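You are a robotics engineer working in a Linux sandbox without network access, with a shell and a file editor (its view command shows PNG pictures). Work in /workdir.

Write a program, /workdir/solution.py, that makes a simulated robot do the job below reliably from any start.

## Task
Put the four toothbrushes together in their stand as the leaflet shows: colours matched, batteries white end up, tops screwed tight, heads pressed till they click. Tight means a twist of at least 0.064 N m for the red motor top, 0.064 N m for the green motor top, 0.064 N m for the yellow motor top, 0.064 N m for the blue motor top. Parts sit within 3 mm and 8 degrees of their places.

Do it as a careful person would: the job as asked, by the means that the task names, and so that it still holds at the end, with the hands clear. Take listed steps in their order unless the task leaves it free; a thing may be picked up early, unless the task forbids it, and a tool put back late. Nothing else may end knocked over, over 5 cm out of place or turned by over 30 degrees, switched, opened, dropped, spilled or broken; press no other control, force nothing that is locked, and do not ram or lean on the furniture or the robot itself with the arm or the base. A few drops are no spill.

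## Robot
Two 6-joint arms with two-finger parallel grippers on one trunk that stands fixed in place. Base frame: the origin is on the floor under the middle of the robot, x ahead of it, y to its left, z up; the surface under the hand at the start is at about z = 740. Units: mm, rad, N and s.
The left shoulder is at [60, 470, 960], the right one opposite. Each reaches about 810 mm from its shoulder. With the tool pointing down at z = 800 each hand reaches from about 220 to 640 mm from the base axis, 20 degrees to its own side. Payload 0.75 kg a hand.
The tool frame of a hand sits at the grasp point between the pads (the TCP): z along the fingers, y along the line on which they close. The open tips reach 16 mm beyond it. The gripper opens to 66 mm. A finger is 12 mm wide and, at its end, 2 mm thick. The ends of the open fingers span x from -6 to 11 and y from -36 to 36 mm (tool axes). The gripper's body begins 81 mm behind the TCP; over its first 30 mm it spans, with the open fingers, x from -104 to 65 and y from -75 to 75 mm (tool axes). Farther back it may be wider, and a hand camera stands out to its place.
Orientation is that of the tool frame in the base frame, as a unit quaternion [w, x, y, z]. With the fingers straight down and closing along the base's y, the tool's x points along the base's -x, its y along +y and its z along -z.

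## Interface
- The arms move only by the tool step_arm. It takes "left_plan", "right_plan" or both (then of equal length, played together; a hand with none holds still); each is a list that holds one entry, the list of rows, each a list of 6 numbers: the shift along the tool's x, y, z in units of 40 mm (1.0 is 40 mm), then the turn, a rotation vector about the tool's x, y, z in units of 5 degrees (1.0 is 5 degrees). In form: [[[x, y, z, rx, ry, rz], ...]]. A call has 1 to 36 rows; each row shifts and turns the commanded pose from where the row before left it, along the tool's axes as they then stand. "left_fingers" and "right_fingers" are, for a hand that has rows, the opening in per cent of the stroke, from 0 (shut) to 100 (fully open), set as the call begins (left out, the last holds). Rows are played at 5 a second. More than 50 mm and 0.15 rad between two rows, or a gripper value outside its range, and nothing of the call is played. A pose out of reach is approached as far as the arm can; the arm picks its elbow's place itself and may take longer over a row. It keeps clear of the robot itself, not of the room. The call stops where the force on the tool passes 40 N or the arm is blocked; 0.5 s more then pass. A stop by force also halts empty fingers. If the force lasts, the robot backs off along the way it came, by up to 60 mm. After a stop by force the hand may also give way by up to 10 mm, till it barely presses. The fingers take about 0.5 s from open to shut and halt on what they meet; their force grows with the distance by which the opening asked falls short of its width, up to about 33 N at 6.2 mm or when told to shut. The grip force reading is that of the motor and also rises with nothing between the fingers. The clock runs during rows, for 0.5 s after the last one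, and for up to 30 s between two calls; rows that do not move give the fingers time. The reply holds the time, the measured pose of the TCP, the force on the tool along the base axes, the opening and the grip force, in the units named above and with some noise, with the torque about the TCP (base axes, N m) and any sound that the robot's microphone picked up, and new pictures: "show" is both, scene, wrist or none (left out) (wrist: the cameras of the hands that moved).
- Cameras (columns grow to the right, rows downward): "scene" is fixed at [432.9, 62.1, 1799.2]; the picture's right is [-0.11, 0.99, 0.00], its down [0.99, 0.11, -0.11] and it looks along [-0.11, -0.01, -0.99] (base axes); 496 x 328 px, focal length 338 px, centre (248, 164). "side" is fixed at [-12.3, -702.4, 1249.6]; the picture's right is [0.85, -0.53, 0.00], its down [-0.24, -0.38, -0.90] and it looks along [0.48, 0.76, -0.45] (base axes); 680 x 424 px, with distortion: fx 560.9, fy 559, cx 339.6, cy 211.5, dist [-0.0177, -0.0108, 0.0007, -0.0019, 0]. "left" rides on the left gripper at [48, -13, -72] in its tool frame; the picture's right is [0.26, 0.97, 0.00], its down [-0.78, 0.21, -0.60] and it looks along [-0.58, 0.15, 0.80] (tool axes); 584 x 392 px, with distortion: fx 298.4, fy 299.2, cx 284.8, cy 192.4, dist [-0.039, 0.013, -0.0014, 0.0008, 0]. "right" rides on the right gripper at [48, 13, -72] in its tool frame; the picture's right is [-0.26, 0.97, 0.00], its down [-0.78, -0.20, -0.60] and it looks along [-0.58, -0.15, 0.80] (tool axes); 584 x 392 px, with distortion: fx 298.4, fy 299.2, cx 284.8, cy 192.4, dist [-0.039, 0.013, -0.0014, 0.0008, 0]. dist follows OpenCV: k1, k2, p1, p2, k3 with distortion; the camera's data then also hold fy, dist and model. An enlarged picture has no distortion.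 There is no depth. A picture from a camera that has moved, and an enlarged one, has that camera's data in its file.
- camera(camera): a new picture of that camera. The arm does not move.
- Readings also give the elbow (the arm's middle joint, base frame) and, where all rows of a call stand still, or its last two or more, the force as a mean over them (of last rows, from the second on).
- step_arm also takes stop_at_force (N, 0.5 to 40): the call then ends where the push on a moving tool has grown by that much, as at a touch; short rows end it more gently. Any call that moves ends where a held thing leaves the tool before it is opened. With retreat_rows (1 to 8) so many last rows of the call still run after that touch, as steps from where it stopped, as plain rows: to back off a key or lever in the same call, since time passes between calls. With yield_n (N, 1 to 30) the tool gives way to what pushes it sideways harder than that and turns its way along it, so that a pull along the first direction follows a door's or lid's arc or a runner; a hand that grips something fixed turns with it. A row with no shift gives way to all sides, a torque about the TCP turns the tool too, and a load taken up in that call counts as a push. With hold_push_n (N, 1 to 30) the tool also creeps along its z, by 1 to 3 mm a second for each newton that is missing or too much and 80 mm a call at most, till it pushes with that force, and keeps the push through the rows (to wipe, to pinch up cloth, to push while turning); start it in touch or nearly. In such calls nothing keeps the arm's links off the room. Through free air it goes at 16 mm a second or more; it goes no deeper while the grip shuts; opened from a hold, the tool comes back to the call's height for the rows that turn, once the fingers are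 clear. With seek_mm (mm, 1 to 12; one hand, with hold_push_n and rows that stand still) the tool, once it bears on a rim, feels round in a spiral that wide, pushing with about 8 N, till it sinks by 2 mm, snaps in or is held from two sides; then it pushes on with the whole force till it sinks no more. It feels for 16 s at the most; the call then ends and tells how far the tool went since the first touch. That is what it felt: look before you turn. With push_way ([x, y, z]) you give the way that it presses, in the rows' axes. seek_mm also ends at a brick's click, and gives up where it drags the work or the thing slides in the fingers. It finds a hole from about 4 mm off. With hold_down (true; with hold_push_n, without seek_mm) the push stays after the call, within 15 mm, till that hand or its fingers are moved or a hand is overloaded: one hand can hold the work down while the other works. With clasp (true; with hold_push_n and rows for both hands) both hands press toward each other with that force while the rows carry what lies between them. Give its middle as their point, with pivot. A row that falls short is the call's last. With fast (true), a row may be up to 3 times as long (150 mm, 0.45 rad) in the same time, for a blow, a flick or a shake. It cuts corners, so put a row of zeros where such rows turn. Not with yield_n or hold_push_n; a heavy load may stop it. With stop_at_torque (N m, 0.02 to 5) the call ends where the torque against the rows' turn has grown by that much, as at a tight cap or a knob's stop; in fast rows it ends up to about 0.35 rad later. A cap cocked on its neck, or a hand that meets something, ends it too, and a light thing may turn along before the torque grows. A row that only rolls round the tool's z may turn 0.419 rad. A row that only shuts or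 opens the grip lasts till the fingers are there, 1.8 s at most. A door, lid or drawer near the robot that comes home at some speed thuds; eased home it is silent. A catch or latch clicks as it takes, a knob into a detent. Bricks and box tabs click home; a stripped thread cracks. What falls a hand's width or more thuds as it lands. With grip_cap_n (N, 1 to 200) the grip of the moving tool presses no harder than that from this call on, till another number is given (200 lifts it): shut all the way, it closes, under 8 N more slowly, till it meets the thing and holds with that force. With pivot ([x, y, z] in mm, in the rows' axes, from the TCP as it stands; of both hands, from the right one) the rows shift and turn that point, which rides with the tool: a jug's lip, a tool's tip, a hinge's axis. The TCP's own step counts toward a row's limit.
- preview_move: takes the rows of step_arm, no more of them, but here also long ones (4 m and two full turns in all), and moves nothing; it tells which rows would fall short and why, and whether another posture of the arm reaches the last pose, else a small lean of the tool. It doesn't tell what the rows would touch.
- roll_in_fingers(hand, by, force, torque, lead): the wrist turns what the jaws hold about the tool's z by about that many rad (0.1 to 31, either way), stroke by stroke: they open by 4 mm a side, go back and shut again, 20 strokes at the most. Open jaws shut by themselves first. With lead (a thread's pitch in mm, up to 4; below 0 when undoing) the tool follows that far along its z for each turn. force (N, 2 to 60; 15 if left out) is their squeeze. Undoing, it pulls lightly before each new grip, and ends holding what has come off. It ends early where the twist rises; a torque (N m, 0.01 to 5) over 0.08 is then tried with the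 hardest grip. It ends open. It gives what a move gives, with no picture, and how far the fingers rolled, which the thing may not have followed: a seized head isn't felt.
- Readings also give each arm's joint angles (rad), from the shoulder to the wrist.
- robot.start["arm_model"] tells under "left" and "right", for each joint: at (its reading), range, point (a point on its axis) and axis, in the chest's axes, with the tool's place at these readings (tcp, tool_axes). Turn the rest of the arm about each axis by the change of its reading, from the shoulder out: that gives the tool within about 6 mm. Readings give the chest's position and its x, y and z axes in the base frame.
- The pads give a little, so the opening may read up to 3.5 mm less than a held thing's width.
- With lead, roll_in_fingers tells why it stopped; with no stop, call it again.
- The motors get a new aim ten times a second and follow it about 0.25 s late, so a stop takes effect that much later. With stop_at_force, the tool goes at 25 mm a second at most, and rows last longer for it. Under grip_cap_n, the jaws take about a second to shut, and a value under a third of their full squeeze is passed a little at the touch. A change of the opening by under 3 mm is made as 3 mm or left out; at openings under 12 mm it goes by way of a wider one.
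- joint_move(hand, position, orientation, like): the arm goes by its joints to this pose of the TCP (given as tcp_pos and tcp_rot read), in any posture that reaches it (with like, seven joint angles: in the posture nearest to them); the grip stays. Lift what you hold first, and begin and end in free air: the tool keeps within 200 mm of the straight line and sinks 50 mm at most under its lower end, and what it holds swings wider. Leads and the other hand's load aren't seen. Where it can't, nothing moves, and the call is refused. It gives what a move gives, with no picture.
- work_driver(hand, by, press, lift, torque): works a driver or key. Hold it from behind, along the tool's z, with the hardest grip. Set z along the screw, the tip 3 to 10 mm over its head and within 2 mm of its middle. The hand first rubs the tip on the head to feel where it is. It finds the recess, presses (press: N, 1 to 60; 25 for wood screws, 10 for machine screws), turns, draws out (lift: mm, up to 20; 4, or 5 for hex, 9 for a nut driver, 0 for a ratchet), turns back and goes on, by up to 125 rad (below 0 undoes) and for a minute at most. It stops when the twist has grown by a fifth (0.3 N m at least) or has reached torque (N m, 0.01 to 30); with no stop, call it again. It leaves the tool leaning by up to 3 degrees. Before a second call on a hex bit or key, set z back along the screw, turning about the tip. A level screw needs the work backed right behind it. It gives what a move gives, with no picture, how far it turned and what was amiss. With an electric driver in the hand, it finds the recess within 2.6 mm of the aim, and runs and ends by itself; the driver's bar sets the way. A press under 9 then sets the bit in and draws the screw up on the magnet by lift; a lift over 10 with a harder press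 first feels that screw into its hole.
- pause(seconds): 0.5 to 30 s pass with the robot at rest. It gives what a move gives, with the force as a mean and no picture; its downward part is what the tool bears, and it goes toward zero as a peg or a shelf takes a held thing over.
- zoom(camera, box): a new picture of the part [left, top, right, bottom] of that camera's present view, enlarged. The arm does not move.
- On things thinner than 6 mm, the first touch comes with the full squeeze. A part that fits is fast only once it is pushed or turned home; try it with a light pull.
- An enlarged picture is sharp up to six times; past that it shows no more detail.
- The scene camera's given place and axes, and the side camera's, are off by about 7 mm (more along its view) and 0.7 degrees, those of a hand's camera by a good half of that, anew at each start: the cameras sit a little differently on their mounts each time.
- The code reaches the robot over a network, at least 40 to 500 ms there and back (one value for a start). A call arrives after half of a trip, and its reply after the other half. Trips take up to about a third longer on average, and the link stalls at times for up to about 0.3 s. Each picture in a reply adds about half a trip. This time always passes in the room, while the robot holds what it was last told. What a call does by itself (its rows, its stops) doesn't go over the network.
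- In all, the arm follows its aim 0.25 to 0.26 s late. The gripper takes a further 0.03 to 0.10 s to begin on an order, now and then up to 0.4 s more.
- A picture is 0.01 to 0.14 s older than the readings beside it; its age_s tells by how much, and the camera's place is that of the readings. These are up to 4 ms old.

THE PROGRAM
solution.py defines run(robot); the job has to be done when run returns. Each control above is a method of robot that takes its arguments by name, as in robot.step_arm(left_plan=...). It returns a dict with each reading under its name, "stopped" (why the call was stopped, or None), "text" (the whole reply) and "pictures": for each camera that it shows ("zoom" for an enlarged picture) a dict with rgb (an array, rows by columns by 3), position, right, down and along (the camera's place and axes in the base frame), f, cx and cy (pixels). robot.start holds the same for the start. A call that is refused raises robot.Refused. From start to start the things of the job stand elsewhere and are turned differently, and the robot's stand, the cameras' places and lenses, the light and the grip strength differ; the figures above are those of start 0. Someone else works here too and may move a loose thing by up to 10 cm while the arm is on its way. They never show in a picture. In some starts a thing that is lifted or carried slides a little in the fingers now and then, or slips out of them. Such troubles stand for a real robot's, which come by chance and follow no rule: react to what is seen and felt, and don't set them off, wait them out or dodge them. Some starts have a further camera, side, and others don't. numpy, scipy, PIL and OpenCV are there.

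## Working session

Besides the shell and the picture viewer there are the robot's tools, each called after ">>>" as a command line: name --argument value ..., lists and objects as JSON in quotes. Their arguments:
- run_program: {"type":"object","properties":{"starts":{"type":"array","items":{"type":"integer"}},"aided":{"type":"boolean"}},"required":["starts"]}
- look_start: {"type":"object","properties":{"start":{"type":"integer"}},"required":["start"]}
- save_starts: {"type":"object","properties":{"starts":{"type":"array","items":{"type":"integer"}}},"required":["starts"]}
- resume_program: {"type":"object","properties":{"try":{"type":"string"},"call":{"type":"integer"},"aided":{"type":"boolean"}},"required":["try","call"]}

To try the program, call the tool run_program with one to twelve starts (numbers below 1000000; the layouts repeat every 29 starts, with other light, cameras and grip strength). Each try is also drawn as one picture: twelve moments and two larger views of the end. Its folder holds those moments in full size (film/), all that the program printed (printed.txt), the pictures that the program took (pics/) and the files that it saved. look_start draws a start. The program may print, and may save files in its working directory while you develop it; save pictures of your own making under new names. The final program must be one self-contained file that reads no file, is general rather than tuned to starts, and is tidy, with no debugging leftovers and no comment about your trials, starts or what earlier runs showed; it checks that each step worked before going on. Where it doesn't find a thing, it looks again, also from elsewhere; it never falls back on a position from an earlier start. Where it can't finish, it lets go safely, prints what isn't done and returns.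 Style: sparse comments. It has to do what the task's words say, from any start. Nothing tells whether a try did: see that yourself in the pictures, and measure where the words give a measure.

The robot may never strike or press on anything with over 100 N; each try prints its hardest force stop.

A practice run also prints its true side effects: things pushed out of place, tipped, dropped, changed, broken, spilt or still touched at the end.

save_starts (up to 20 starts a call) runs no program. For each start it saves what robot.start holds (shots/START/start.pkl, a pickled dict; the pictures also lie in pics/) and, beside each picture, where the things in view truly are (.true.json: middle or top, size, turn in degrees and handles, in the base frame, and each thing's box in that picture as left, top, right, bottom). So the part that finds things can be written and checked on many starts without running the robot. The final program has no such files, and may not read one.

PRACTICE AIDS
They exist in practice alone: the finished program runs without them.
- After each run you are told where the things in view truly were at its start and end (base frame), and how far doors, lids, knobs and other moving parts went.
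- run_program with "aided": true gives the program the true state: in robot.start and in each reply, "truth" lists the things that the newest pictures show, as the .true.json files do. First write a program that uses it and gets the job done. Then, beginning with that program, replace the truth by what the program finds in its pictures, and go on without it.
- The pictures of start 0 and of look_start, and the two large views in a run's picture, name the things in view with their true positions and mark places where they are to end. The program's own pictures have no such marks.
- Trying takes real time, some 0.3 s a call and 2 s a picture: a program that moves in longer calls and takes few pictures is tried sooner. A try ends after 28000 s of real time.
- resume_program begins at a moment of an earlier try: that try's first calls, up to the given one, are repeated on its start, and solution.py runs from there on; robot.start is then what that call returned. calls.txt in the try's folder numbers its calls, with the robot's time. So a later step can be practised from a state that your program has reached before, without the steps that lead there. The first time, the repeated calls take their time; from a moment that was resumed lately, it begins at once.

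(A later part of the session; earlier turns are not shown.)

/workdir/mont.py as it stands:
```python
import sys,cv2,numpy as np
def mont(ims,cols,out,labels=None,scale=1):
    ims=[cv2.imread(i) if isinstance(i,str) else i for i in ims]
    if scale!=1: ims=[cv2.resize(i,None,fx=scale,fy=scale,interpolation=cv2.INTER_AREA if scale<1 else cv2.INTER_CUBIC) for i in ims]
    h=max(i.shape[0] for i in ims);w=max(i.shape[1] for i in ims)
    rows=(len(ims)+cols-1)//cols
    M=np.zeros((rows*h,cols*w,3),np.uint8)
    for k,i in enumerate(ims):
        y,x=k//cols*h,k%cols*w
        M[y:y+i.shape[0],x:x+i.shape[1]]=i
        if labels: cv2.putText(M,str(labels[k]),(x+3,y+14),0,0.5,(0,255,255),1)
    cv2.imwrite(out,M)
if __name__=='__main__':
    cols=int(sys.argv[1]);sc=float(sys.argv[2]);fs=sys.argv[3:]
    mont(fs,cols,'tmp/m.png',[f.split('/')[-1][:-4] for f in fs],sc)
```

```bash
cd /workdir; head -42 runs/005_start0/printed.txt | cut -c1-260; head -1 runs/005_start29/printed.txt; ls runs/005_start29 runs/005_start29/pics
```

```text
start 0.0 0.0 [308.1, 175.4, 1068.1] [0.57 0.46 0.  ] [-0.4, 0.1, -0.5] [0.871, 0.096, 0.0, 1.426, 0.0, 1.634, 0.869] None
zero 1.1 0.7 [308.1, 175.3, 1068.1] [0.46 0.46 0.  ] [-1.4, 0.0, -0.3] [0.871, 0.096, 0.0, 1.426, 0.0, 1.634, 0.869] None
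zero 2.3 1.5 [308.1, 175.3, 1068.2] [0.46 0.46 0.  ] [-0.7, 0.7, -0.4] [0.871, 0.096, 0.0, 1.426, 0.0, 1.634, 0.869] None
time_s: 2.3
left_tcp_pos: [308.1, 175.3, 1068.2]
left_tcp_rot: [-0.004, 0.0, 1.0, 0.004]
left_wrist_force: [-0.7, 0.7, -0.4]
left_mean force: [-1.23, 0.51, -0.51]
left_wrist_torque: [0.02, -0.02, -0.02]
left_gripper_width: 66.0
left_grip_force: 0.0
left_joint angles: [0.871, 0.096, 0.0, 1.426, 0.0, 1.634, 0.869]
left_elbow: [116.8, 403.0, 1252.9]
right_tcp_pos: [323.8, -143.6, 1039.7]
right_tcp_rot: [-0.002, -0.001, 1.0, -0.003]
right_wrist_force: [2.5, 3.7, 2.0]
right_mean force: [2.12, 2.97, 2.07]
right_wrist_torque: [-0.15, 0.09, 0.04]
right_gripper_width: 66.0
right_grip_force: 0.1
right_joint angles: [0.89, 0.211, 0.0, 1.363, 0.002, 1.574, 0.888]
right_elbow: [136.0, -375.9, 1241.0]
left joints allow a turn about the tool's z of: [3.84, -2.094]
chest position: [0.1, -0.2, 959.8]
chest axes: [[1.0, 0.0, 0.0], [0.0, 1.0, 0.0], [0.0, 0.0, 1.0]]
['stopped', 'text', 'time_s', 'left_tcp_pos', 'left_tcp_rot', 'left_wrist_force', 'left_mean force', 'left_wrist_torque', 'left_gripper_width', 'left_grip_force', 'left_joint angles', 'left_elbow', 'right_tcp_pos', 'right_tcp_rot', 'right_wrist_force', 'right_
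x+80 z-160 3.9 2.6 [387.7, 175.1, 914.0] [0.   0.11 0.  ] [1.3, -1.3, 1.7] [0.731, 0.358, 0.0, 1.576, 0.002, 1.21, 0.73] None
zero 5.0 3.2 [388.2, 174.8, 912.6] [0.   0.11 0.  ] [0.1, -0.8, 3.0] [0.731, 0.36, 0.0, 1.578, 0.002, 1.206, 0.73] None
zero 6.0 3.9 [388.1, 175.0, 912.3] [0.   0.11 0.  ] [0.6, -1.5, 2.5] [0.731, 0.36, 0.0, 1.578, 0.002, 1.206, 0.73] None
ax0 2 7.0 4.7 [387.4, 175.5, 911.4] [0.11 0.23 0.  ] [2.0, -2.3, 3.3] [0.731, 0.361, 0.0, 1.581, 0.002, 1.204, 0.73] None
ax0 2 8.0 5.4 [385.9, 176.0, 909.5] [ 0.34  0.34 -0.11] [3.1, -2.7, 2.3] [0.733, 0.361, 0.0, 1.587, 0.002, 1.203, 0.731] None
ax0 2 9.0 6.1 [383.5, 175.8, 907.9] [ 0.34  0.57 -0.11] [3.1, -4.0, 2.2] [0.737, 0.361, 0.0, 1.593, 0.002, 1.201, 0.735] None
ax0 2 10.1 6.7 [380.1, 176.6, 904.7] [0.8  1.03 0.  ] [5.7, -4.7, 1.8] [0.74, 0.361, 0.0, 1.604, 0.002, 1.199, 0.738] None
ax0 -2 11.1 7.4 [380.0, 176.7, 904.7] [0.8  1.03 0.  ] [0.7, -1.1, -0.3] [0.74, 0.361, 0.0, 1.604, 0.002, 1.199, 0.738] None
ax0 -2 12.1 8.2 [380.3, 176.9, 904.8] [0.8  0.92 0.  ] [-4.3, 1.8, -1.8] [0.74, 0.361, 0.0, 1.604, 0.002, 1.199, 0.738] None
ax0 -2 13.1 8.8 [381.9, 177.6, 905.5] [0.69 0.92 0.  ] [-4.7, 4.6, -1.5] [0.737, 0.361, 0.0, 1.602, 0.002, 1.199, 0.735] None
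ax0 -2 14.1 9.5 [384.6, 176.7, 908.0] [0.46 0.57 0.  ] [-6.3, 6.2, -2.2] [0.735, 0.361, 0.0, 1.593, 0.002, 1.201, 0.731] None
ax1 2 15.1 10.1 [386.1, 178.4, 908.1] [ 0.46  0.57 -0.11] [-4.4, 3.4, -1.6] [0.73, 0.361, 0.0, 1.592, 0.002, 1.201, 0.726] None
ax1 2 16.1 10.8 [387.3, 179.2, 908.3] [ 0.46  0.57 -0.11] [1.4, -1.6, 0.2] [0.726, 0.361, 0.0, 1.592, 0.002, 1.201, 0.723] None
ax1 2 17.2 11.6 [387.4, 180.9, 907.6] [ 0.57  0.69 -0.11] [4.4, -4.8, 1.2] [0.723, 0.361, 0.0, 1.595, 0.002, 1.201, 0.719] None
ax1 2 18.2 12.2 [387.3, 183.0, 906.0] [0.57 0.8  0.  ] [5.4, -4.6, 1.8] [0.719, 0.361, 0.0, 1.599, 0.002, 1.201, 0.717] None
runs/005_start29:
calls.txt
film
film.png
pics
printed.txt
solution.py

runs/005_start29/pics:
000_left.json
000_left.png
000_right.json
000_right.png
000_scene.json
000_scene.png
000_side.json
000_side.png
```

```bash
cd /workdir; mkdir -p dev; cat > dev/kin.py <<'E'
import numpy as np, cv2, pickle, os, time
from scipy.spatial.transform import Rotation as Ro
SIGN={'left':-1,'right':1}
def rx(a): c,s=np.cos(a),np.sin(a); return np.array([[1,0,0],[0,c,-s],[0,s,c]])
def ry(a): c,s=np.cos(a),np.sin(a); return np.array([[c,0,s],[0,1,0],[-s,0,c]])
def rz(a): c,s=np.cos(a),np.sin(a); return np.array([[c,-s,0],[s,c,0],[0,0,1]])
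def pose(R,p): T=np.eye(4); T[:3,:3]=R; T[:3,3]=p; return T
def inv(T): return pose(T[:3,:3].T,-T[:3,:3].T@T[:3,3])
def expm(v): return cv2.Rodrigues(np.asarray(v,float))[0]
def logm(R): return Ro.from_matrix(R).as_rotvec()
def unit(v): v=np.asarray(v,float); return v/np.linalg.norm(v)
LO=np.array([-3.054,-1.815,0.035,-3.054,-1.8326,-3.054]); HI=np.array([3.054,1.2217,3.1067,3.054,2.199,3.054])
TOOL=ry(np.pi/2)
def chain(q,h):
    s=SIGN[h]; S=np.array([60,-470*s,960.])
    R1=rz(s*q[0]); R2=R1@ry(q[1]); E=S+R2@[59.55,0,300]
    R3=R2@ry(q[2]-np.pi/2); W=E+R3@[300,0,0]
    R4=R3@rx(s*q[3]); R5=R4@ry(q[4]); R6=R5@rx(s*q[5])
    ax=np.array([[0,0,s],R1[:,1],R1[:,1],s*R3[:,0],R4[:,1],s*R5[:,0]])
    return pose(R6@TOOL,W+199.744*R6[:,0]),np.array([S,S,E,W,W,W]),ax
def fk(q,h): return chain(q,h)[0]
def jac(q,h):
    T,P,A=chain(q,h); return np.vstack([np.cross(A,T[:3,3]-P).T,A.T])
def ik(T,h,near=None,all=False):
    s=SIGN[h]; S=np.array([60,-470*s,960.])
    W=T[:3,3]-199.744*T[:3,2]-S
    a=np.hypot(59.55,300); r=np.hypot(W[0],W[1]); d=np.hypot(r,W[2])
    if d>a+299.9: return None
    q1=np.arctan2(W[1],W[0])
    up=np.pi/2-np.arctan2(W[2],r)-np.arccos((a*a+d*d-300**2)/(2*a*d))
    q2=up-np.arctan2(59.55,300)
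    pit=np.arctan2(-(W[2]-a*np.cos(up)),r-a*np.sin(up))
    M=(rz(q1)@ry(pit)).T@T[:3,:3]@TOOL.T
    out=[]
    for g in (1,-1):
        q5=g*np.arccos(np.clip(M[0,0],-1,1))
        q4=np.arctan2(g*M[1,0],-g*M[2,0]); q6=np.arctan2(g*M[0,1],g*M[0,2])
        q=np.array([s*q1,q2,pit+np.pi/2-q2,s*q4,q5,s*q6])
        if (q>=LO).all() and (q<=HI).all(): out.append(q)
    if all: return out
    if not out: return None
    near=np.zeros(6) if near is None else near
    return min(out,key=lambda q:np.abs(q-near)[[3,5]]@[2,1])
def read_pose(r,h):
    q=r[h+'_tcp_rot']; return pose(Ro.from_quat([q[1],q[2],q[3],q[0]]).as_matrix(),r[h+'_tcp_pos'])
def read_q(r,h): return np.array(r[h+'_joint angles'])[[0,1,3,4,5,6]]
def cam_pose(p): return pose(np.array([p['right'],p['down'],p['along']]).T,p['position'])
def row(A,B):
    D=inv(A)@B; return [float(x) for x in np.r_[D[:3,3]/40,np.degrees(logm(D[:3,:3]))/5]]
DOWN=ry(np.pi)
def cam_in_tool(h):
    s=SIGN[h]; al=unit([-0.578,-0.152*s,0.802]); ri=unit([-0.2546*s,0.967,0]); al=unit(al-ri*(al@ri))
    return pose(np.array([ri,np.cross(al,ri),al]).T,[48,13*s,-72])
class Dev:
    def __init__(s,robot):
        s.robot=robot; s.r=robot.start; s.log=[]; s.n=0
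        s.cmd={h:read_pose(s.r,h) for h in SIGN}; s.q={h:read_q(s.r,h) for h in SIGN}
        s.f=open('log.pkl','wb'); s.rec('start',{},s.r)
    def rec(s,name,kw,r,tag=None):
        d={k:v for k,v in r.items() if k!='pictures'}
        d['pictures']={c:{k:v for k,v in p.items() if k!='rgb'} for c,p in r['pictures'].items()}
        pickle.dump(dict(n=s.n,name=name,kw=kw,r=d,cmd={h:s.cmd[h].copy() for h in SIGN},tag=tag),s.f); s.f.flush()
    def call(s,name,tag=None,**kw):
        r=getattr(s.robot,name)(**kw); s.n+=1
        if 'time_s' in r and 'left_tcp_pos' in r: s.r=r
        s.rec(name,kw,r,tag); return r
    def play(s,h,Ts,fingers=None,**kw):
        while Ts:
            part,Ts=Ts[:36],Ts[36:]
            rows=[]
            for T in part: rows.append(row(s.cmd[h],T)); s.cmd[h]=T
            k=dict(kw); k[h+'_plan']=[rows]
            if fingers is not None: k[h+'_fingers']=fingers
            if Ts: k.pop('show',None)
            r=s.call('step_arm',**k)
            if r['stopped']: break
        return r
    def line(s,h,T,step=25,turn=0.12,hold=0,**kw):
        A=s.cmd[h]; w=logm(A[:3,:3].T@T[:3,:3]); d=T[:3,3]-A[:3,3]
        n=int(max(np.linalg.norm(d)/step,np.linalg.norm(w)/turn))+1
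        return s.play(h,[pose(A[:3,:3]@expm(w*k/n),A[:3,3]+d*k/n) for k in range(1,n+1)]+[T]*hold,**kw)
    def swing(s,h,q,hold=0,**kw):
        q0=ik(s.cmd[h],h,read_q(s.r,h))
        for n in range(1,200):
            Ts=[fk(q0+(q-q0)*k/n,h) for k in range(n+1)]
            if all(np.linalg.norm(r[:3])<0.9 and np.linalg.norm(r[3:])<1.6 for r in (np.array(row(a,b)) for a,b in zip(Ts,Ts[1:]))): break
        return s.play(h,Ts[1:]+[Ts[-1]]*hold,**kw)
def load(run):
    out=[]
    with open(run+'/log.pkl','rb') as f:
        while True:
            try: out.append(pickle.load(f))
            except EOFError: return out
E
cat > tmp/a.py <<'E'
import sys; sys.path.insert(0,'/workdir/dev')
from kin import *
np.set_printoptions(precision=4,suppress=True)
for h in SIGN:
    C=[]
    for s in range(29):
        d=pickle.load(open(f'/workdir/shots/{s}/start.pkl','rb'))
        T=read_pose(d,h); q=read_q(d,h); F=fk(q,h)
        if s<3: print(F[:3,3]-T[:3,3],logm(F[:3,:3].T@T[:3,:3]),ik(T,h)-q)
        C.append(inv(T)@cam_pose(d['pictures'][h]))
    print(np.mean(C,0),np.std(C,0)[:3].max(0),cam_in_tool(h))
E
python3 tmp/a.py
```

```text
[-0.267   0.2407 -0.2795] [ 0.001  -0.0013 -0.002 ] [ 0.      0.0002 -0.0012 -0.0003 -0.0006  0.002 ]
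[-0.0763 -0.4061  0.1387] [-0.0005 -0.0008 -0.0023] [-0.0003 -0.0011  0.0019 -0.001  -0.001   0.0018]
[0.2542 0.1885 0.1474] [-0.0012 -0.0001 -0.0023] [ 0.0014 -0.      0.0005 -0.0011 -0.      0.0038]
[[  0.2561  -0.7758  -0.5767  48.3523]
 [  0.9666   0.2054   0.153  -12.8311]
 [ -0.0002  -0.5966   0.8026 -71.4038]
 [  0.       0.       0.       1.    ]] [0.0013 0.0011 0.0014 0.6698] [[  0.2546  -0.7754  -0.5778  48.    ]
 [  0.967    0.2042   0.1521 -13.    ]
 [  0.      -0.5975   0.8018 -72.    ]
 [  0.       0.       0.       1.    ]]
[0.0531 0.0407 0.8769] [ 0.0007 -0.0009  0.    ] [ 0.0006 -0.0002  0.0032 -0.0011 -0.003   0.0006]
[0.0917 0.1793 0.4087] [ 0.0007  0.0013 -0.    ] [-0.0003  0.0004  0.0007  0.0006  0.0003 -0.0004]
[-0.1335 -0.4836  0.1784] [-0.     -0.0013 -0.001 ] [ 0.0008  0.0013 -0.0016 -0.001  -0.0005 -0.0003]
[[ -0.2562  -0.7759  -0.5765  48.2786]
 [  0.9666  -0.2054  -0.1531  12.9399]
 [  0.0004  -0.5965   0.8026 -71.3215]
 [  0.       0.       0.       1.    ]] [0.0013 0.0012 0.0011 0.8622] [[ -0.2546  -0.7754  -0.5778  48.    ]
 [  0.967   -0.2042  -0.1521  13.    ]
 [  0.      -0.5975   0.8018 -72.    ]
 [  0.       0.       0.       1.    ]]
```

```bash
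cd /workdir; cat > solution.py <<'E'
import sys; sys.path.insert(0,'/workdir/dev')
from kin import *
def park(D,h):
    D.swing(h,np.array([0.1,-0.5,1.7,0,1.6,0.1]))
def okpose(T):
    pts=np.array([[0,0,16],[-104,0,-81],[65,0,-81],[0,75,-81],[0,-75,-81],[-104,0,-120],[0,0,-200]])@T[:3,:3].T+T[:3,3]
    return (pts[:,2]>875).all() and (pts[:,0]<560+(pts[:,2]-740)*0.45).all()
def calib(D,h,seed):
    o='left' if h=='right' else 'right'; park(D,o); s=SIGN[h]
    rng=np.random.default_rng(seed); C=cam_in_tool(h); n=0
    while n<34:
        tgt=np.array([rng.uniform(420,500),8-s*rng.uniform(-60,90),770])
        tilt=rng.choice([0,0,1,1,1])*rng.uniform(10,65); az=rng.uniform(-100,100)+s*40
        ax=np.array([np.sin(np.radians(az)),-np.cos(np.radians(az)),0])
        R=expm(ax*np.radians(tilt))@rz(np.radians(rng.uniform(-70,70)+s*20))@DOWN
        ray=R@C[:3,:3]@unit([0,-0.25,1]); pc=tgt-ray*rng.uniform(220,380)
        T=pose(R,pc-R@C[:3,3]); q=ik(T,h,D.q[h])
        if q is None or not okpose(T) or abs(q[4])<0.35 or abs(q[3])>1.4: continue
        q0=ik(D.cmd[h],h,read_q(D.r,h))
        if not all(okpose(fk(q0+(q-q0)*t,h)) for t in np.linspace(0,1,15)): continue
        D.swing(h,q,hold=2,show='wrist'); n+=1
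def zoom_at(D,cam,p,half,pic):
    v=inv(cam_pose(pic))@np.r_[p,1]; u=v[:2]/v[2]*pic['f']+[pic['cx'],pic['cy']]; w=half/v[2]*pic['f']
    H,W=pic['rgb'].shape[:2]
    b=[max(0,u[0]-w),max(0,u[1]-w*H/W),min(W,u[0]+w),min(H,u[1]+w*H/W)]
    return D.call('zoom',camera=cam,box=[int(x) for x in b])
def run(robot):
    D=Dev(robot); st=int(os.getcwd().split('start')[-1])
    if st==0: calib(D,'left',1)
    elif st==29: calib(D,'right',2)
    elif st==58:
        park(D,'left'); park(D,'right'); P=robot.start['pictures']
        D.call('camera',camera='scene')
        for p,hf in [((455,8,770),130),((450,-200,750),130),((450,220,750),130),((560,290,750),100),((500,-220,750),100),((500,8,750),450)]:
            zoom_at(D,'scene',p,hf,P['scene'])
        for p,hf in [((455,8,770),130),((451,-252,790),70),((407,-212,775),60),((345,-204,754),60),((513,-200,785),70),((589,-293,780),70),((600,0,850),400)]:
            zoom_at(D,'side',p,hf,P['side'])
    else:
        park(D,'left'); P=robot.start['pictures']
        c=np.array(P['side']['position']); p=np.array([330,-300,1020.]); a=np.arctan2(*(p-c)[1::-1])
        for tilt in (0,):
          for yaw,fg in ((0,100),(0,0),(-90,100),(-90,40),(-90,0)):
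            Rv=rz(a+np.radians(yaw+90))@DOWN
            q=ik(pose(Rv,p),'right'); D.swing('right',q,hold=3,fingers=fg)
            zoom_at(D,'side',p+[0,0,90],190,P['side'])
            if fg in(40,0): zoom_at(D,'side',p+[0,0,30],80,P['side'])
            if yaw==-90: D.call('camera',camera='right')
        D.swing('right',ik(pose(rz(a+np.radians(45))@DOWN,p),'right'),hold=3,fingers=60); zoom_at(D,'side',p+[0,0,90],190,P['side'])
E
```

```text
(no output)
```

>>> run_program --starts '[0,29,58,87]'

```text
start 0: the program ran to its end; ended at 99 s after 35 calls; force stops 0; side effects: none; picture: runs/006_start0/film.png
truly, at the start (base frame, mm): red brush handle middle [608.0, 299.0, 780.0], turned 82.0 degrees; purple battery middle [399.0, 305.0, 775.0], turned 27.0 degrees; red name ring middle [344.0, 148.0, 754.0], turned -23.0 degrees; green brush handle middle [510.0, 325.0, 790.0], turned -52.0 degrees; purple battery middle [350.0, 21.0, 775.0], turned 140.0 degrees; green name ring middle [347.0, 319.0, 754.0], turned 96.0 degrees; yellow brush handle middle [451.0, -252.0, 790.0], turned 2.0 degrees; purple battery middle [407.0, -212.0, 775.0], turned 81.0 degrees; yellow name ring middle [308.0, -177.0, 754.0], turned 86.0 degrees; blue brush handle middle [589.0, -293.0, 780.0], turned -51.0 degrees; purple battery middle [315.0, 66.0, 775.0], turned -60.0 degrees; blue name ring middle [345.0, -204.0, 754.0], turned 136.0 degrees; red motor top middle [540.0, 276.0, 763.0], turned -84.0 degrees; white brush head middle [513.0, 183.0, 784.0], turned -90.0 degrees; green motor top middle [624.0, 259.0, 753.0], turned 42.0 degrees; white brush head middle [513.0, 243.0, 784.0], turned -90.0 degrees
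truly, at the end (base frame, mm): red brush handle middle [608.0, 299.0, 780.0], turned 82.0 degrees; purple battery middle [399.0, 305.0, 775.0], turned 27.0 degrees; green brush handle middle [510.0, 325.0, 790.0], turned -52.0 degrees; purple battery middle [350.0, 21.0, 775.0], turned 140.0 degrees; yellow brush handle middle [451.0, -252.0, 790.0], turned 2.0 degrees; purple battery middle [407.0, -212.0, 775.0], turned 81.0 degrees; yellow name ring middle [308.0, -177.0, 754.0], turned 86.0 degrees; blue brush handle middle [589.0, -293.0, 780.0], turned -51.0 degrees; blue name ring middle [345.0, -204.0, 754.0], turned 136.0 degrees; red motor top middle [540.0, 276.0, 763.0], turned -84.0 degrees; white brush head middle [513.0, 183.0, 784.0], turned -90.0 degrees; green motor top middle [624.0, 259.0, 753.0], turned 42.0 degrees; white brush head middle [513.0, 243.0, 784.0], turned -90.0 degrees; yellow motor top middle [538.0, -266.0, 763.0], turned 48.0 degrees; white brush head middle [513.0, -167.0, 784.0], turned -90.0 degrees; blue motor top middle [478.0, -167.0, 763.0], turned 26.0 degrees

start 29: the program ran to its end; ended at 100 s after 35 calls; force stops 0; side effects: none; picture: runs/006_start29/film.png
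truly, at the start (base frame, mm): red brush handle middle [608.0, 299.0, 780.0], turned 82.0 degrees; purple battery middle [399.0, 305.0, 775.0], turned 27.0 degrees; red name ring middle [344.0, 148.0, 754.0], turned -23.0 degrees; green brush handle middle [510.0, 325.0, 790.0], turned -52.0 degrees; purple battery middle [350.0, 21.0, 775.0], turned 140.0 degrees; green name ring middle [347.0, 319.0, 754.0], turned 96.0 degrees; yellow brush handle middle [451.0, -252.0, 790.0], turned 2.0 degrees; purple battery middle [407.0, -212.0, 775.0], turned 81.0 degrees; yellow name ring middle [308.0, -177.0, 754.0], turned 86.0 degrees; blue brush handle middle [589.0, -293.0, 780.0], turned -51.0 degrees; purple battery middle [315.0, 66.0, 775.0], turned -60.0 degrees; blue name ring middle [345.0, -204.0, 754.0], turned 136.0 degrees; red motor top middle [540.0, 276.0, 763.0], turned -84.0 degrees; white brush head middle [513.0, 183.0, 784.0], turned -90.0 degrees; green motor top middle [624.0, 259.0, 753.0], turned 42.0 degrees; white brush head middle [513.0, 243.0, 784.0], turned -90.0 degrees
truly, at the end (base frame, mm): red brush handle middle [608.0, 299.0, 780.0], turned 82.0 degrees; purple battery middle [399.0, 305.0, 775.0], turned 27.0 degrees; red name ring middle [344.0, 148.0, 754.0], turned -23.0 degrees; green brush handle middle [510.0, 325.0, 790.0], turned -52.0 degrees; purple battery middle [350.0, 21.0, 775.0], turned 140.0 degrees; green name ring middle [347.0, 319.0, 754.0], turned 96.0 degrees; yellow brush handle middle [451.0, -252.0, 790.0], turned 2.0 degrees; purple battery middle [407.0, -212.0, 775.0], turned 81.0 degrees; yellow name ring middle [308.0, -177.0, 754.0], turned 86.0 degrees; blue brush handle middle [589.0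, -293.0, 780.0], turned -51.0 degrees; purple battery middle [315.0, 66.0, 775.0], turned -60.0 degrees; blue name ring middle [345.0, -204.0, 754.0], turned 136.0 degrees; red motor top middle [540.0, 276.0, 763.0], turned -84.0 degrees; white brush head middle [513.0, 183.0, 784.0], turned -90.0 degrees; green motor top middle [624.0, 259.0, 753.0], turned 42.0 degrees; white brush head middle [513.0, 243.0, 784.0], turned -90.0 degrees

start 58: the program ran to its end; ended at 10 s after 16 calls; force stops 0; side effects: none; picture: runs/006_start58/film.png
truly, at the start (base frame, mm): red brush handle middle [608.0, 299.0, 780.0], turned 82.0 degrees; purple battery middle [399.0, 305.0, 775.0], turned 27.0 degrees; red name ring middle [344.0, 148.0, 754.0], turned -23.0 degrees; green brush handle middle [510.0, 325.0, 790.0], turned -52.0 degrees; purple battery middle [350.0, 21.0, 775.0], turned 140.0 degrees; green name ring middle [347.0, 319.0, 754.0], turned 96.0 degrees; yellow brush handle middle [451.0, -252.0, 790.0], turned 2.0 degrees; purple battery middle [407.0, -212.0, 775.0], turned 81.0 degrees; yellow name ring middle [308.0, -177.0, 754.0], turned 86.0 degrees; blue brush handle middle [589.0, -293.0, 780.0], turned -51.0 degrees; purple battery middle [315.0, 66.0, 775.0], turned -60.0 degrees; blue name ring middle [345.0, -204.0, 754.0], turned 136.0 degrees; red motor top middle [540.0, 277.0, 763.0], turned -84.0 degrees; white brush head middle [513.0, 183.0, 784.0], turned -90.0 degrees; green motor top middle [624.0, 259.0, 753.0], turned 42.0 degrees; white brush head middle [513.0, 243.0, 784.0], turned -90.0 degrees
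truly, at the end (base frame, mm): red brush handle middle [608.0, 299.0, 780.0], turned 82.0 degrees; purple battery middle [399.0, 305.0, 775.0], turned 27.0 degrees; red name ring middle [344.0, 148.0, 754.0], turned -23.0 degrees; green brush handle middle [510.0, 325.0, 790.0], turned -52.0 degrees; purple battery middle [350.0, 21.0, 775.0], turned 140.0 degrees; green name ring middle [347.0, 319.0, 754.0], turned 96.0 degrees; yellow brush handle middle [451.0, -252.0, 790.0], turned 2.0 degrees; purple battery middle [407.0, -212.0, 775.0], turned 81.0 degrees; yellow name ring middle [308.0, -177.0, 754.0], turned 86.0 degrees; blue brush handle middle [589.0, -293.0, 780.0], turned -51.0 degrees; purple battery middle [315.0, 66.0, 775.0], turned -60.0 degrees; blue name ring middle [345.0, -204.0, 754.0], turned 136.0 degrees; red motor top middle [540.0, 277.0, 763.0], turned -84.0 degrees; white brush head middle [513.0, 183.0, 784.0], turned -90.0 degrees; green motor top middle [624.0, 259.0, 753.0], turned 42.0 degrees; white brush head middle [513.0, 243.0, 784.0], turned -90.0 degrees

start 87: the program ran to its end; ended at 22 s after 19 calls; force stops 0; side effects: none; picture: runs/006_start87/film.png
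truly, at the start (base frame, mm): red brush handle middle [608.0, 299.0, 780.0], turned 82.0 degrees; purple battery middle [399.0, 305.0, 775.0], turned 27.0 degrees; red name ring middle [344.0, 148.0, 754.0], turned -23.0 degrees; green brush handle middle [510.0, 325.0, 790.0], turned -52.0 degrees; purple battery middle [350.0, 21.0, 775.0], turned 140.0 degrees; green name ring middle [347.0, 319.0, 754.0], turned 96.0 degrees; yellow brush handle middle [451.0, -252.0, 790.0], turned 2.0 degrees; purple battery middle [407.0, -212.0, 775.0], turned 81.0 degrees; yellow name ring middle [308.0, -177.0, 754.0], turned 86.0 degrees; blue brush handle middle [589.0, -293.0, 780.0], turned -51.0 degrees; purple battery middle [315.0, 66.0, 775.0], turned -60.0 degrees; blue name ring middle [345.0, -204.0, 754.0], turned 136.0 degrees; red motor top middle [540.0, 277.0, 763.0], turned -84.0 degrees; white brush head middle [513.0, 183.0, 784.0], turned -90.0 degrees; green motor top middle [624.0, 259.0, 753.0], turned 42.0 degrees; white brush head middle [513.0, 243.0, 784.0], turned -90.0 degrees
truly, at the end (base frame, mm): red brush handle middle [608.0, 299.0, 780.0], turned 82.0 degrees; purple battery middle [399.0, 305.0, 775.0], turned 27.0 degrees; red name ring middle [344.0, 148.0, 754.0], turned -23.0 degrees; green brush handle middle [510.0, 325.0, 790.0], turned -52.0 degrees; purple battery middle [350.0, 21.0, 775.0], turned 140.0 degrees; green name ring middle [347.0, 319.0, 754.0], turned 96.0 degrees; yellow brush handle middle [451.0, -252.0, 790.0], turned 2.0 degrees; purple battery middle [407.0, -212.0, 775.0], turned 81.0 degrees; yellow name ring middle [308.0, -177.0, 754.0], turned 86.0 degrees; blue brush handle middle [589.0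, -293.0, 780.0], turned -51.0 degrees; purple battery middle [315.0, 66.0, 775.0], turned -60.0 degrees; blue name ring middle [345.0, -204.0, 754.0], turned 136.0 degrees; red motor top middle [540.0, 277.0, 763.0], turned -84.0 degrees; white brush head middle [513.0, 183.0, 784.0], turned -90.0 degrees; green motor top middle [624.0, 259.0, 753.0], turned 42.0 degrees; white brush head middle [513.0, 243.0, 784.0], turned -90.0 degrees
```

```bash
cd /workdir; ls -la --time-style=full-iso runs/006_start0 | head -12; python3 mont.py 2 1 $(ls runs/006_start87/pics/*.png | grep -v 000_); ls runs/006_start87/pics/*.png | tail -3
```

```text
total 1484
drwxr-xr-x  4 agent agent    4096 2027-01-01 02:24:01.847033253 +0000 .
drwxr-xr-x 10 agent agent    4096 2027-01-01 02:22:32.179029975 +0000 ..
-rw-r--r--  1 agent agent     652 1970-01-01 00:00:00.000000000 +0000 calls.txt
drwxr-xr-x  2 agent agent    4096 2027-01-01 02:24:01.839033252 +0000 film
-rw-r--r--  1 agent agent 1361145 1970-01-01 00:00:00.000000000 +0000 film.png
-rw-r--r--  1 agent agent  129217 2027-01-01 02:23:55.795033031 +0000 log.pkl
drwxr-xr-x  2 agent agent    4096 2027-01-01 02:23:55.789897681 +0000 pics
-rw-r--r--  1 agent agent       0 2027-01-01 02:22:31.504475555 +0000 printed.txt
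-rw-r--r--  1 agent agent    2834 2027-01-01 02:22:31.231520781 +0000 solution.py
runs/006_start87/pics/018_zoom.png
runs/006_start87/pics/019_right.png
runs/006_start87/pics/022_zoom.png
```

View /workdir/tmp/m.png

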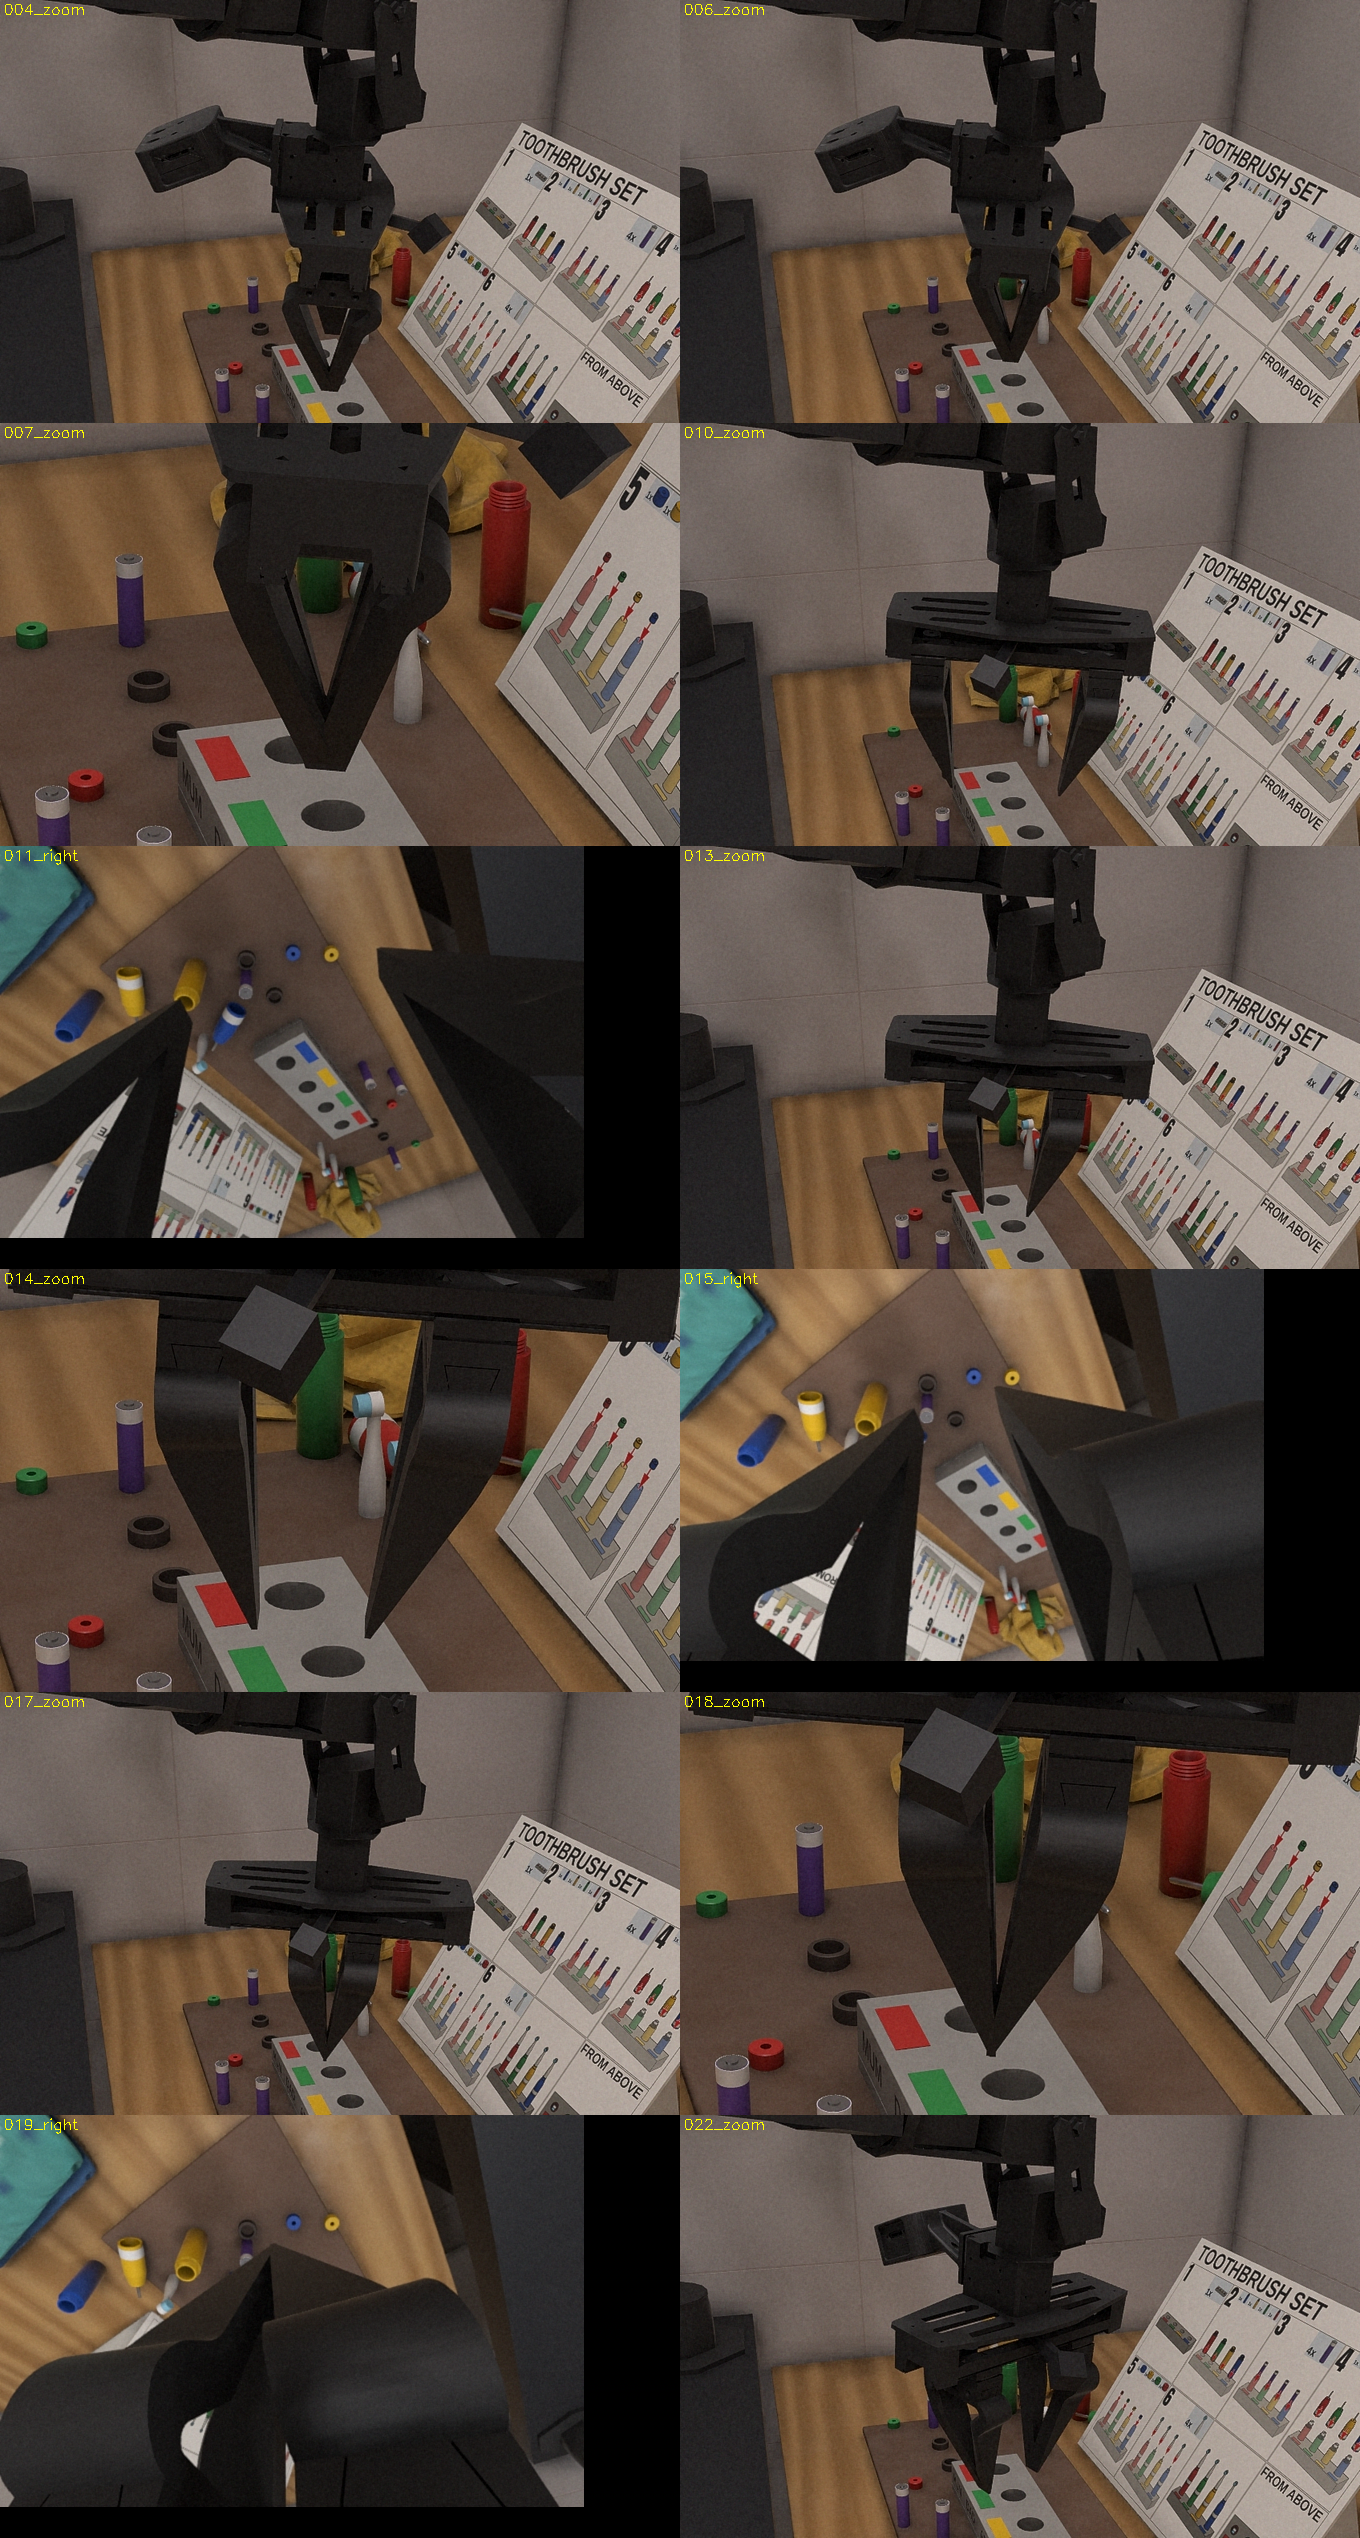

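```bash
cd /workdir; ls runs/006_start58/pics/*.png | tr '\n' ' '; P=runs/006_start58/pics; python3 mont.py 2 1 $P/004_zoom.png $P/009_zoom.png $P/010_zoom.png $P/012_zoom.png $P/013_zoom.png $P/014_zoom.png
```

```text
runs/006_start58/pics/000_left.png runs/006_start58/pics/000_right.png runs/006_start58/pics/000_scene.png runs/006_start58/pics/000_side.png runs/006_start58/pics/004_scene.png runs/006_start58/pics/005_zoom.png runs/006_start58/pics/006_zoom.png runs/006_start58/pics/007_zoom.png runs/006_start58/pics/008_zoom.png runs/006_start58/pics/009_zoom.png runs/006_start58/pics/010_zoom.png runs/006_start58/pics/011_zoom.png runs/006_start58/pics/012_zoom.png runs/006_start58/pics/013_zoom.png runs/006_start58/pics/014_zoom.png runs/006_start58/pics/015_zoom.png runs/006_start58/pics/016_zoom.png runs/006_start58/pics/017_zoom.png [ WARN:0@0.006] global loadsave.cpp:275 findDecoder imread_('runs/006_start58/pics/004_zoom.png'): can't open/read file: check file path/integrity
Traceback (most recent call last):
  File "/workdir/mont.py", line 15, in <module>
    mont(fs,cols,'tmp/m.png',[f.split('/')[-1][:-4] for f in fs],sc)
    ~~~~^^^^^^^^^^^^^^^^^^^^^^^^^^^^^^^^^^^^^^^^^^^^^^^^^^^^^^^^^^^^
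  File "/workdir/mont.py", line 5, in mont
    h=max(i.shape[0] for i in ims);w=max(i.shape[1] for i in ims)
  File "/workdir/mont.py", line 5, in <genexpr>
    h=max(i.shape[0] for i in ims);w=max(i.shape[1] for i in ims)
          ^^^^^^^
AttributeError: 'NoneType' object has no attribute 'shape'
```

View /workdir/tmp/m.png

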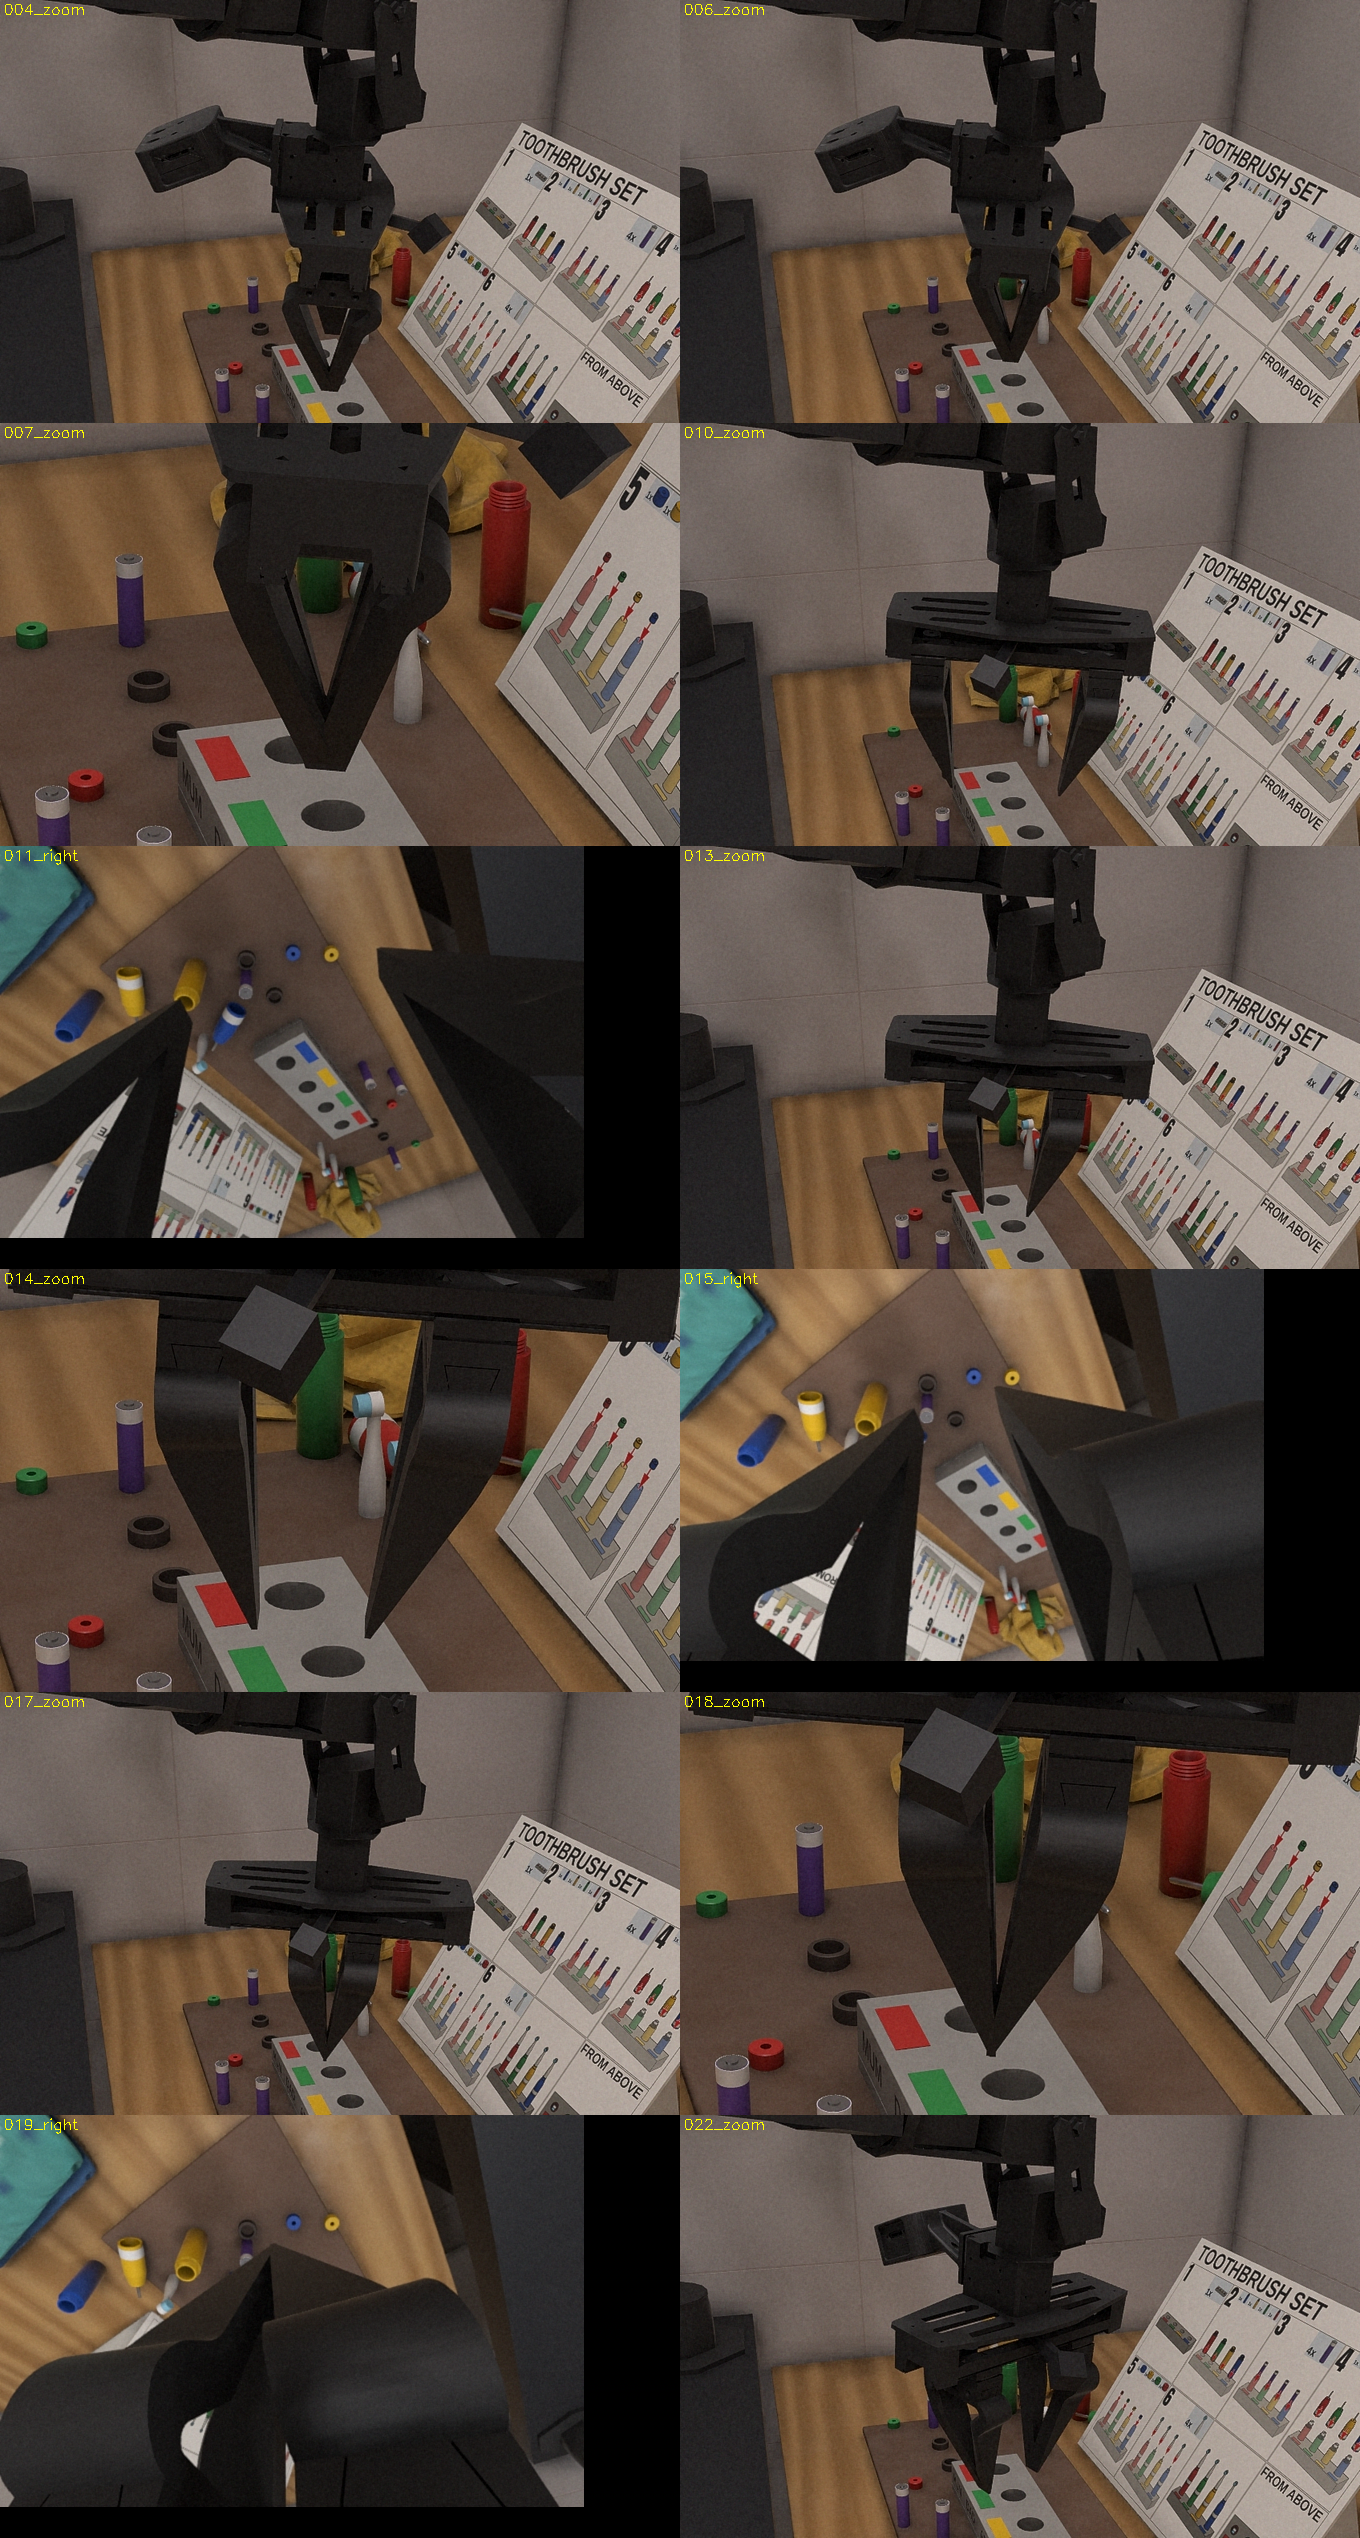

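```bash
cd /workdir; sed -i "s/^    cols=int(sys.argv\[1\])/    import os; os.path.exists('tmp\/m.png') and os.remove('tmp\/m.png')\n    cols=int(sys.argv[1])/" mont.py; P=runs/006_start58/pics; python3 mont.py 2 1 $P/005_zoom.png $P/010_zoom.png $P/011_zoom.png $P/012_zoom.png $P/014_zoom.png $P/015_zoom.png
```

```text
(no output)
```

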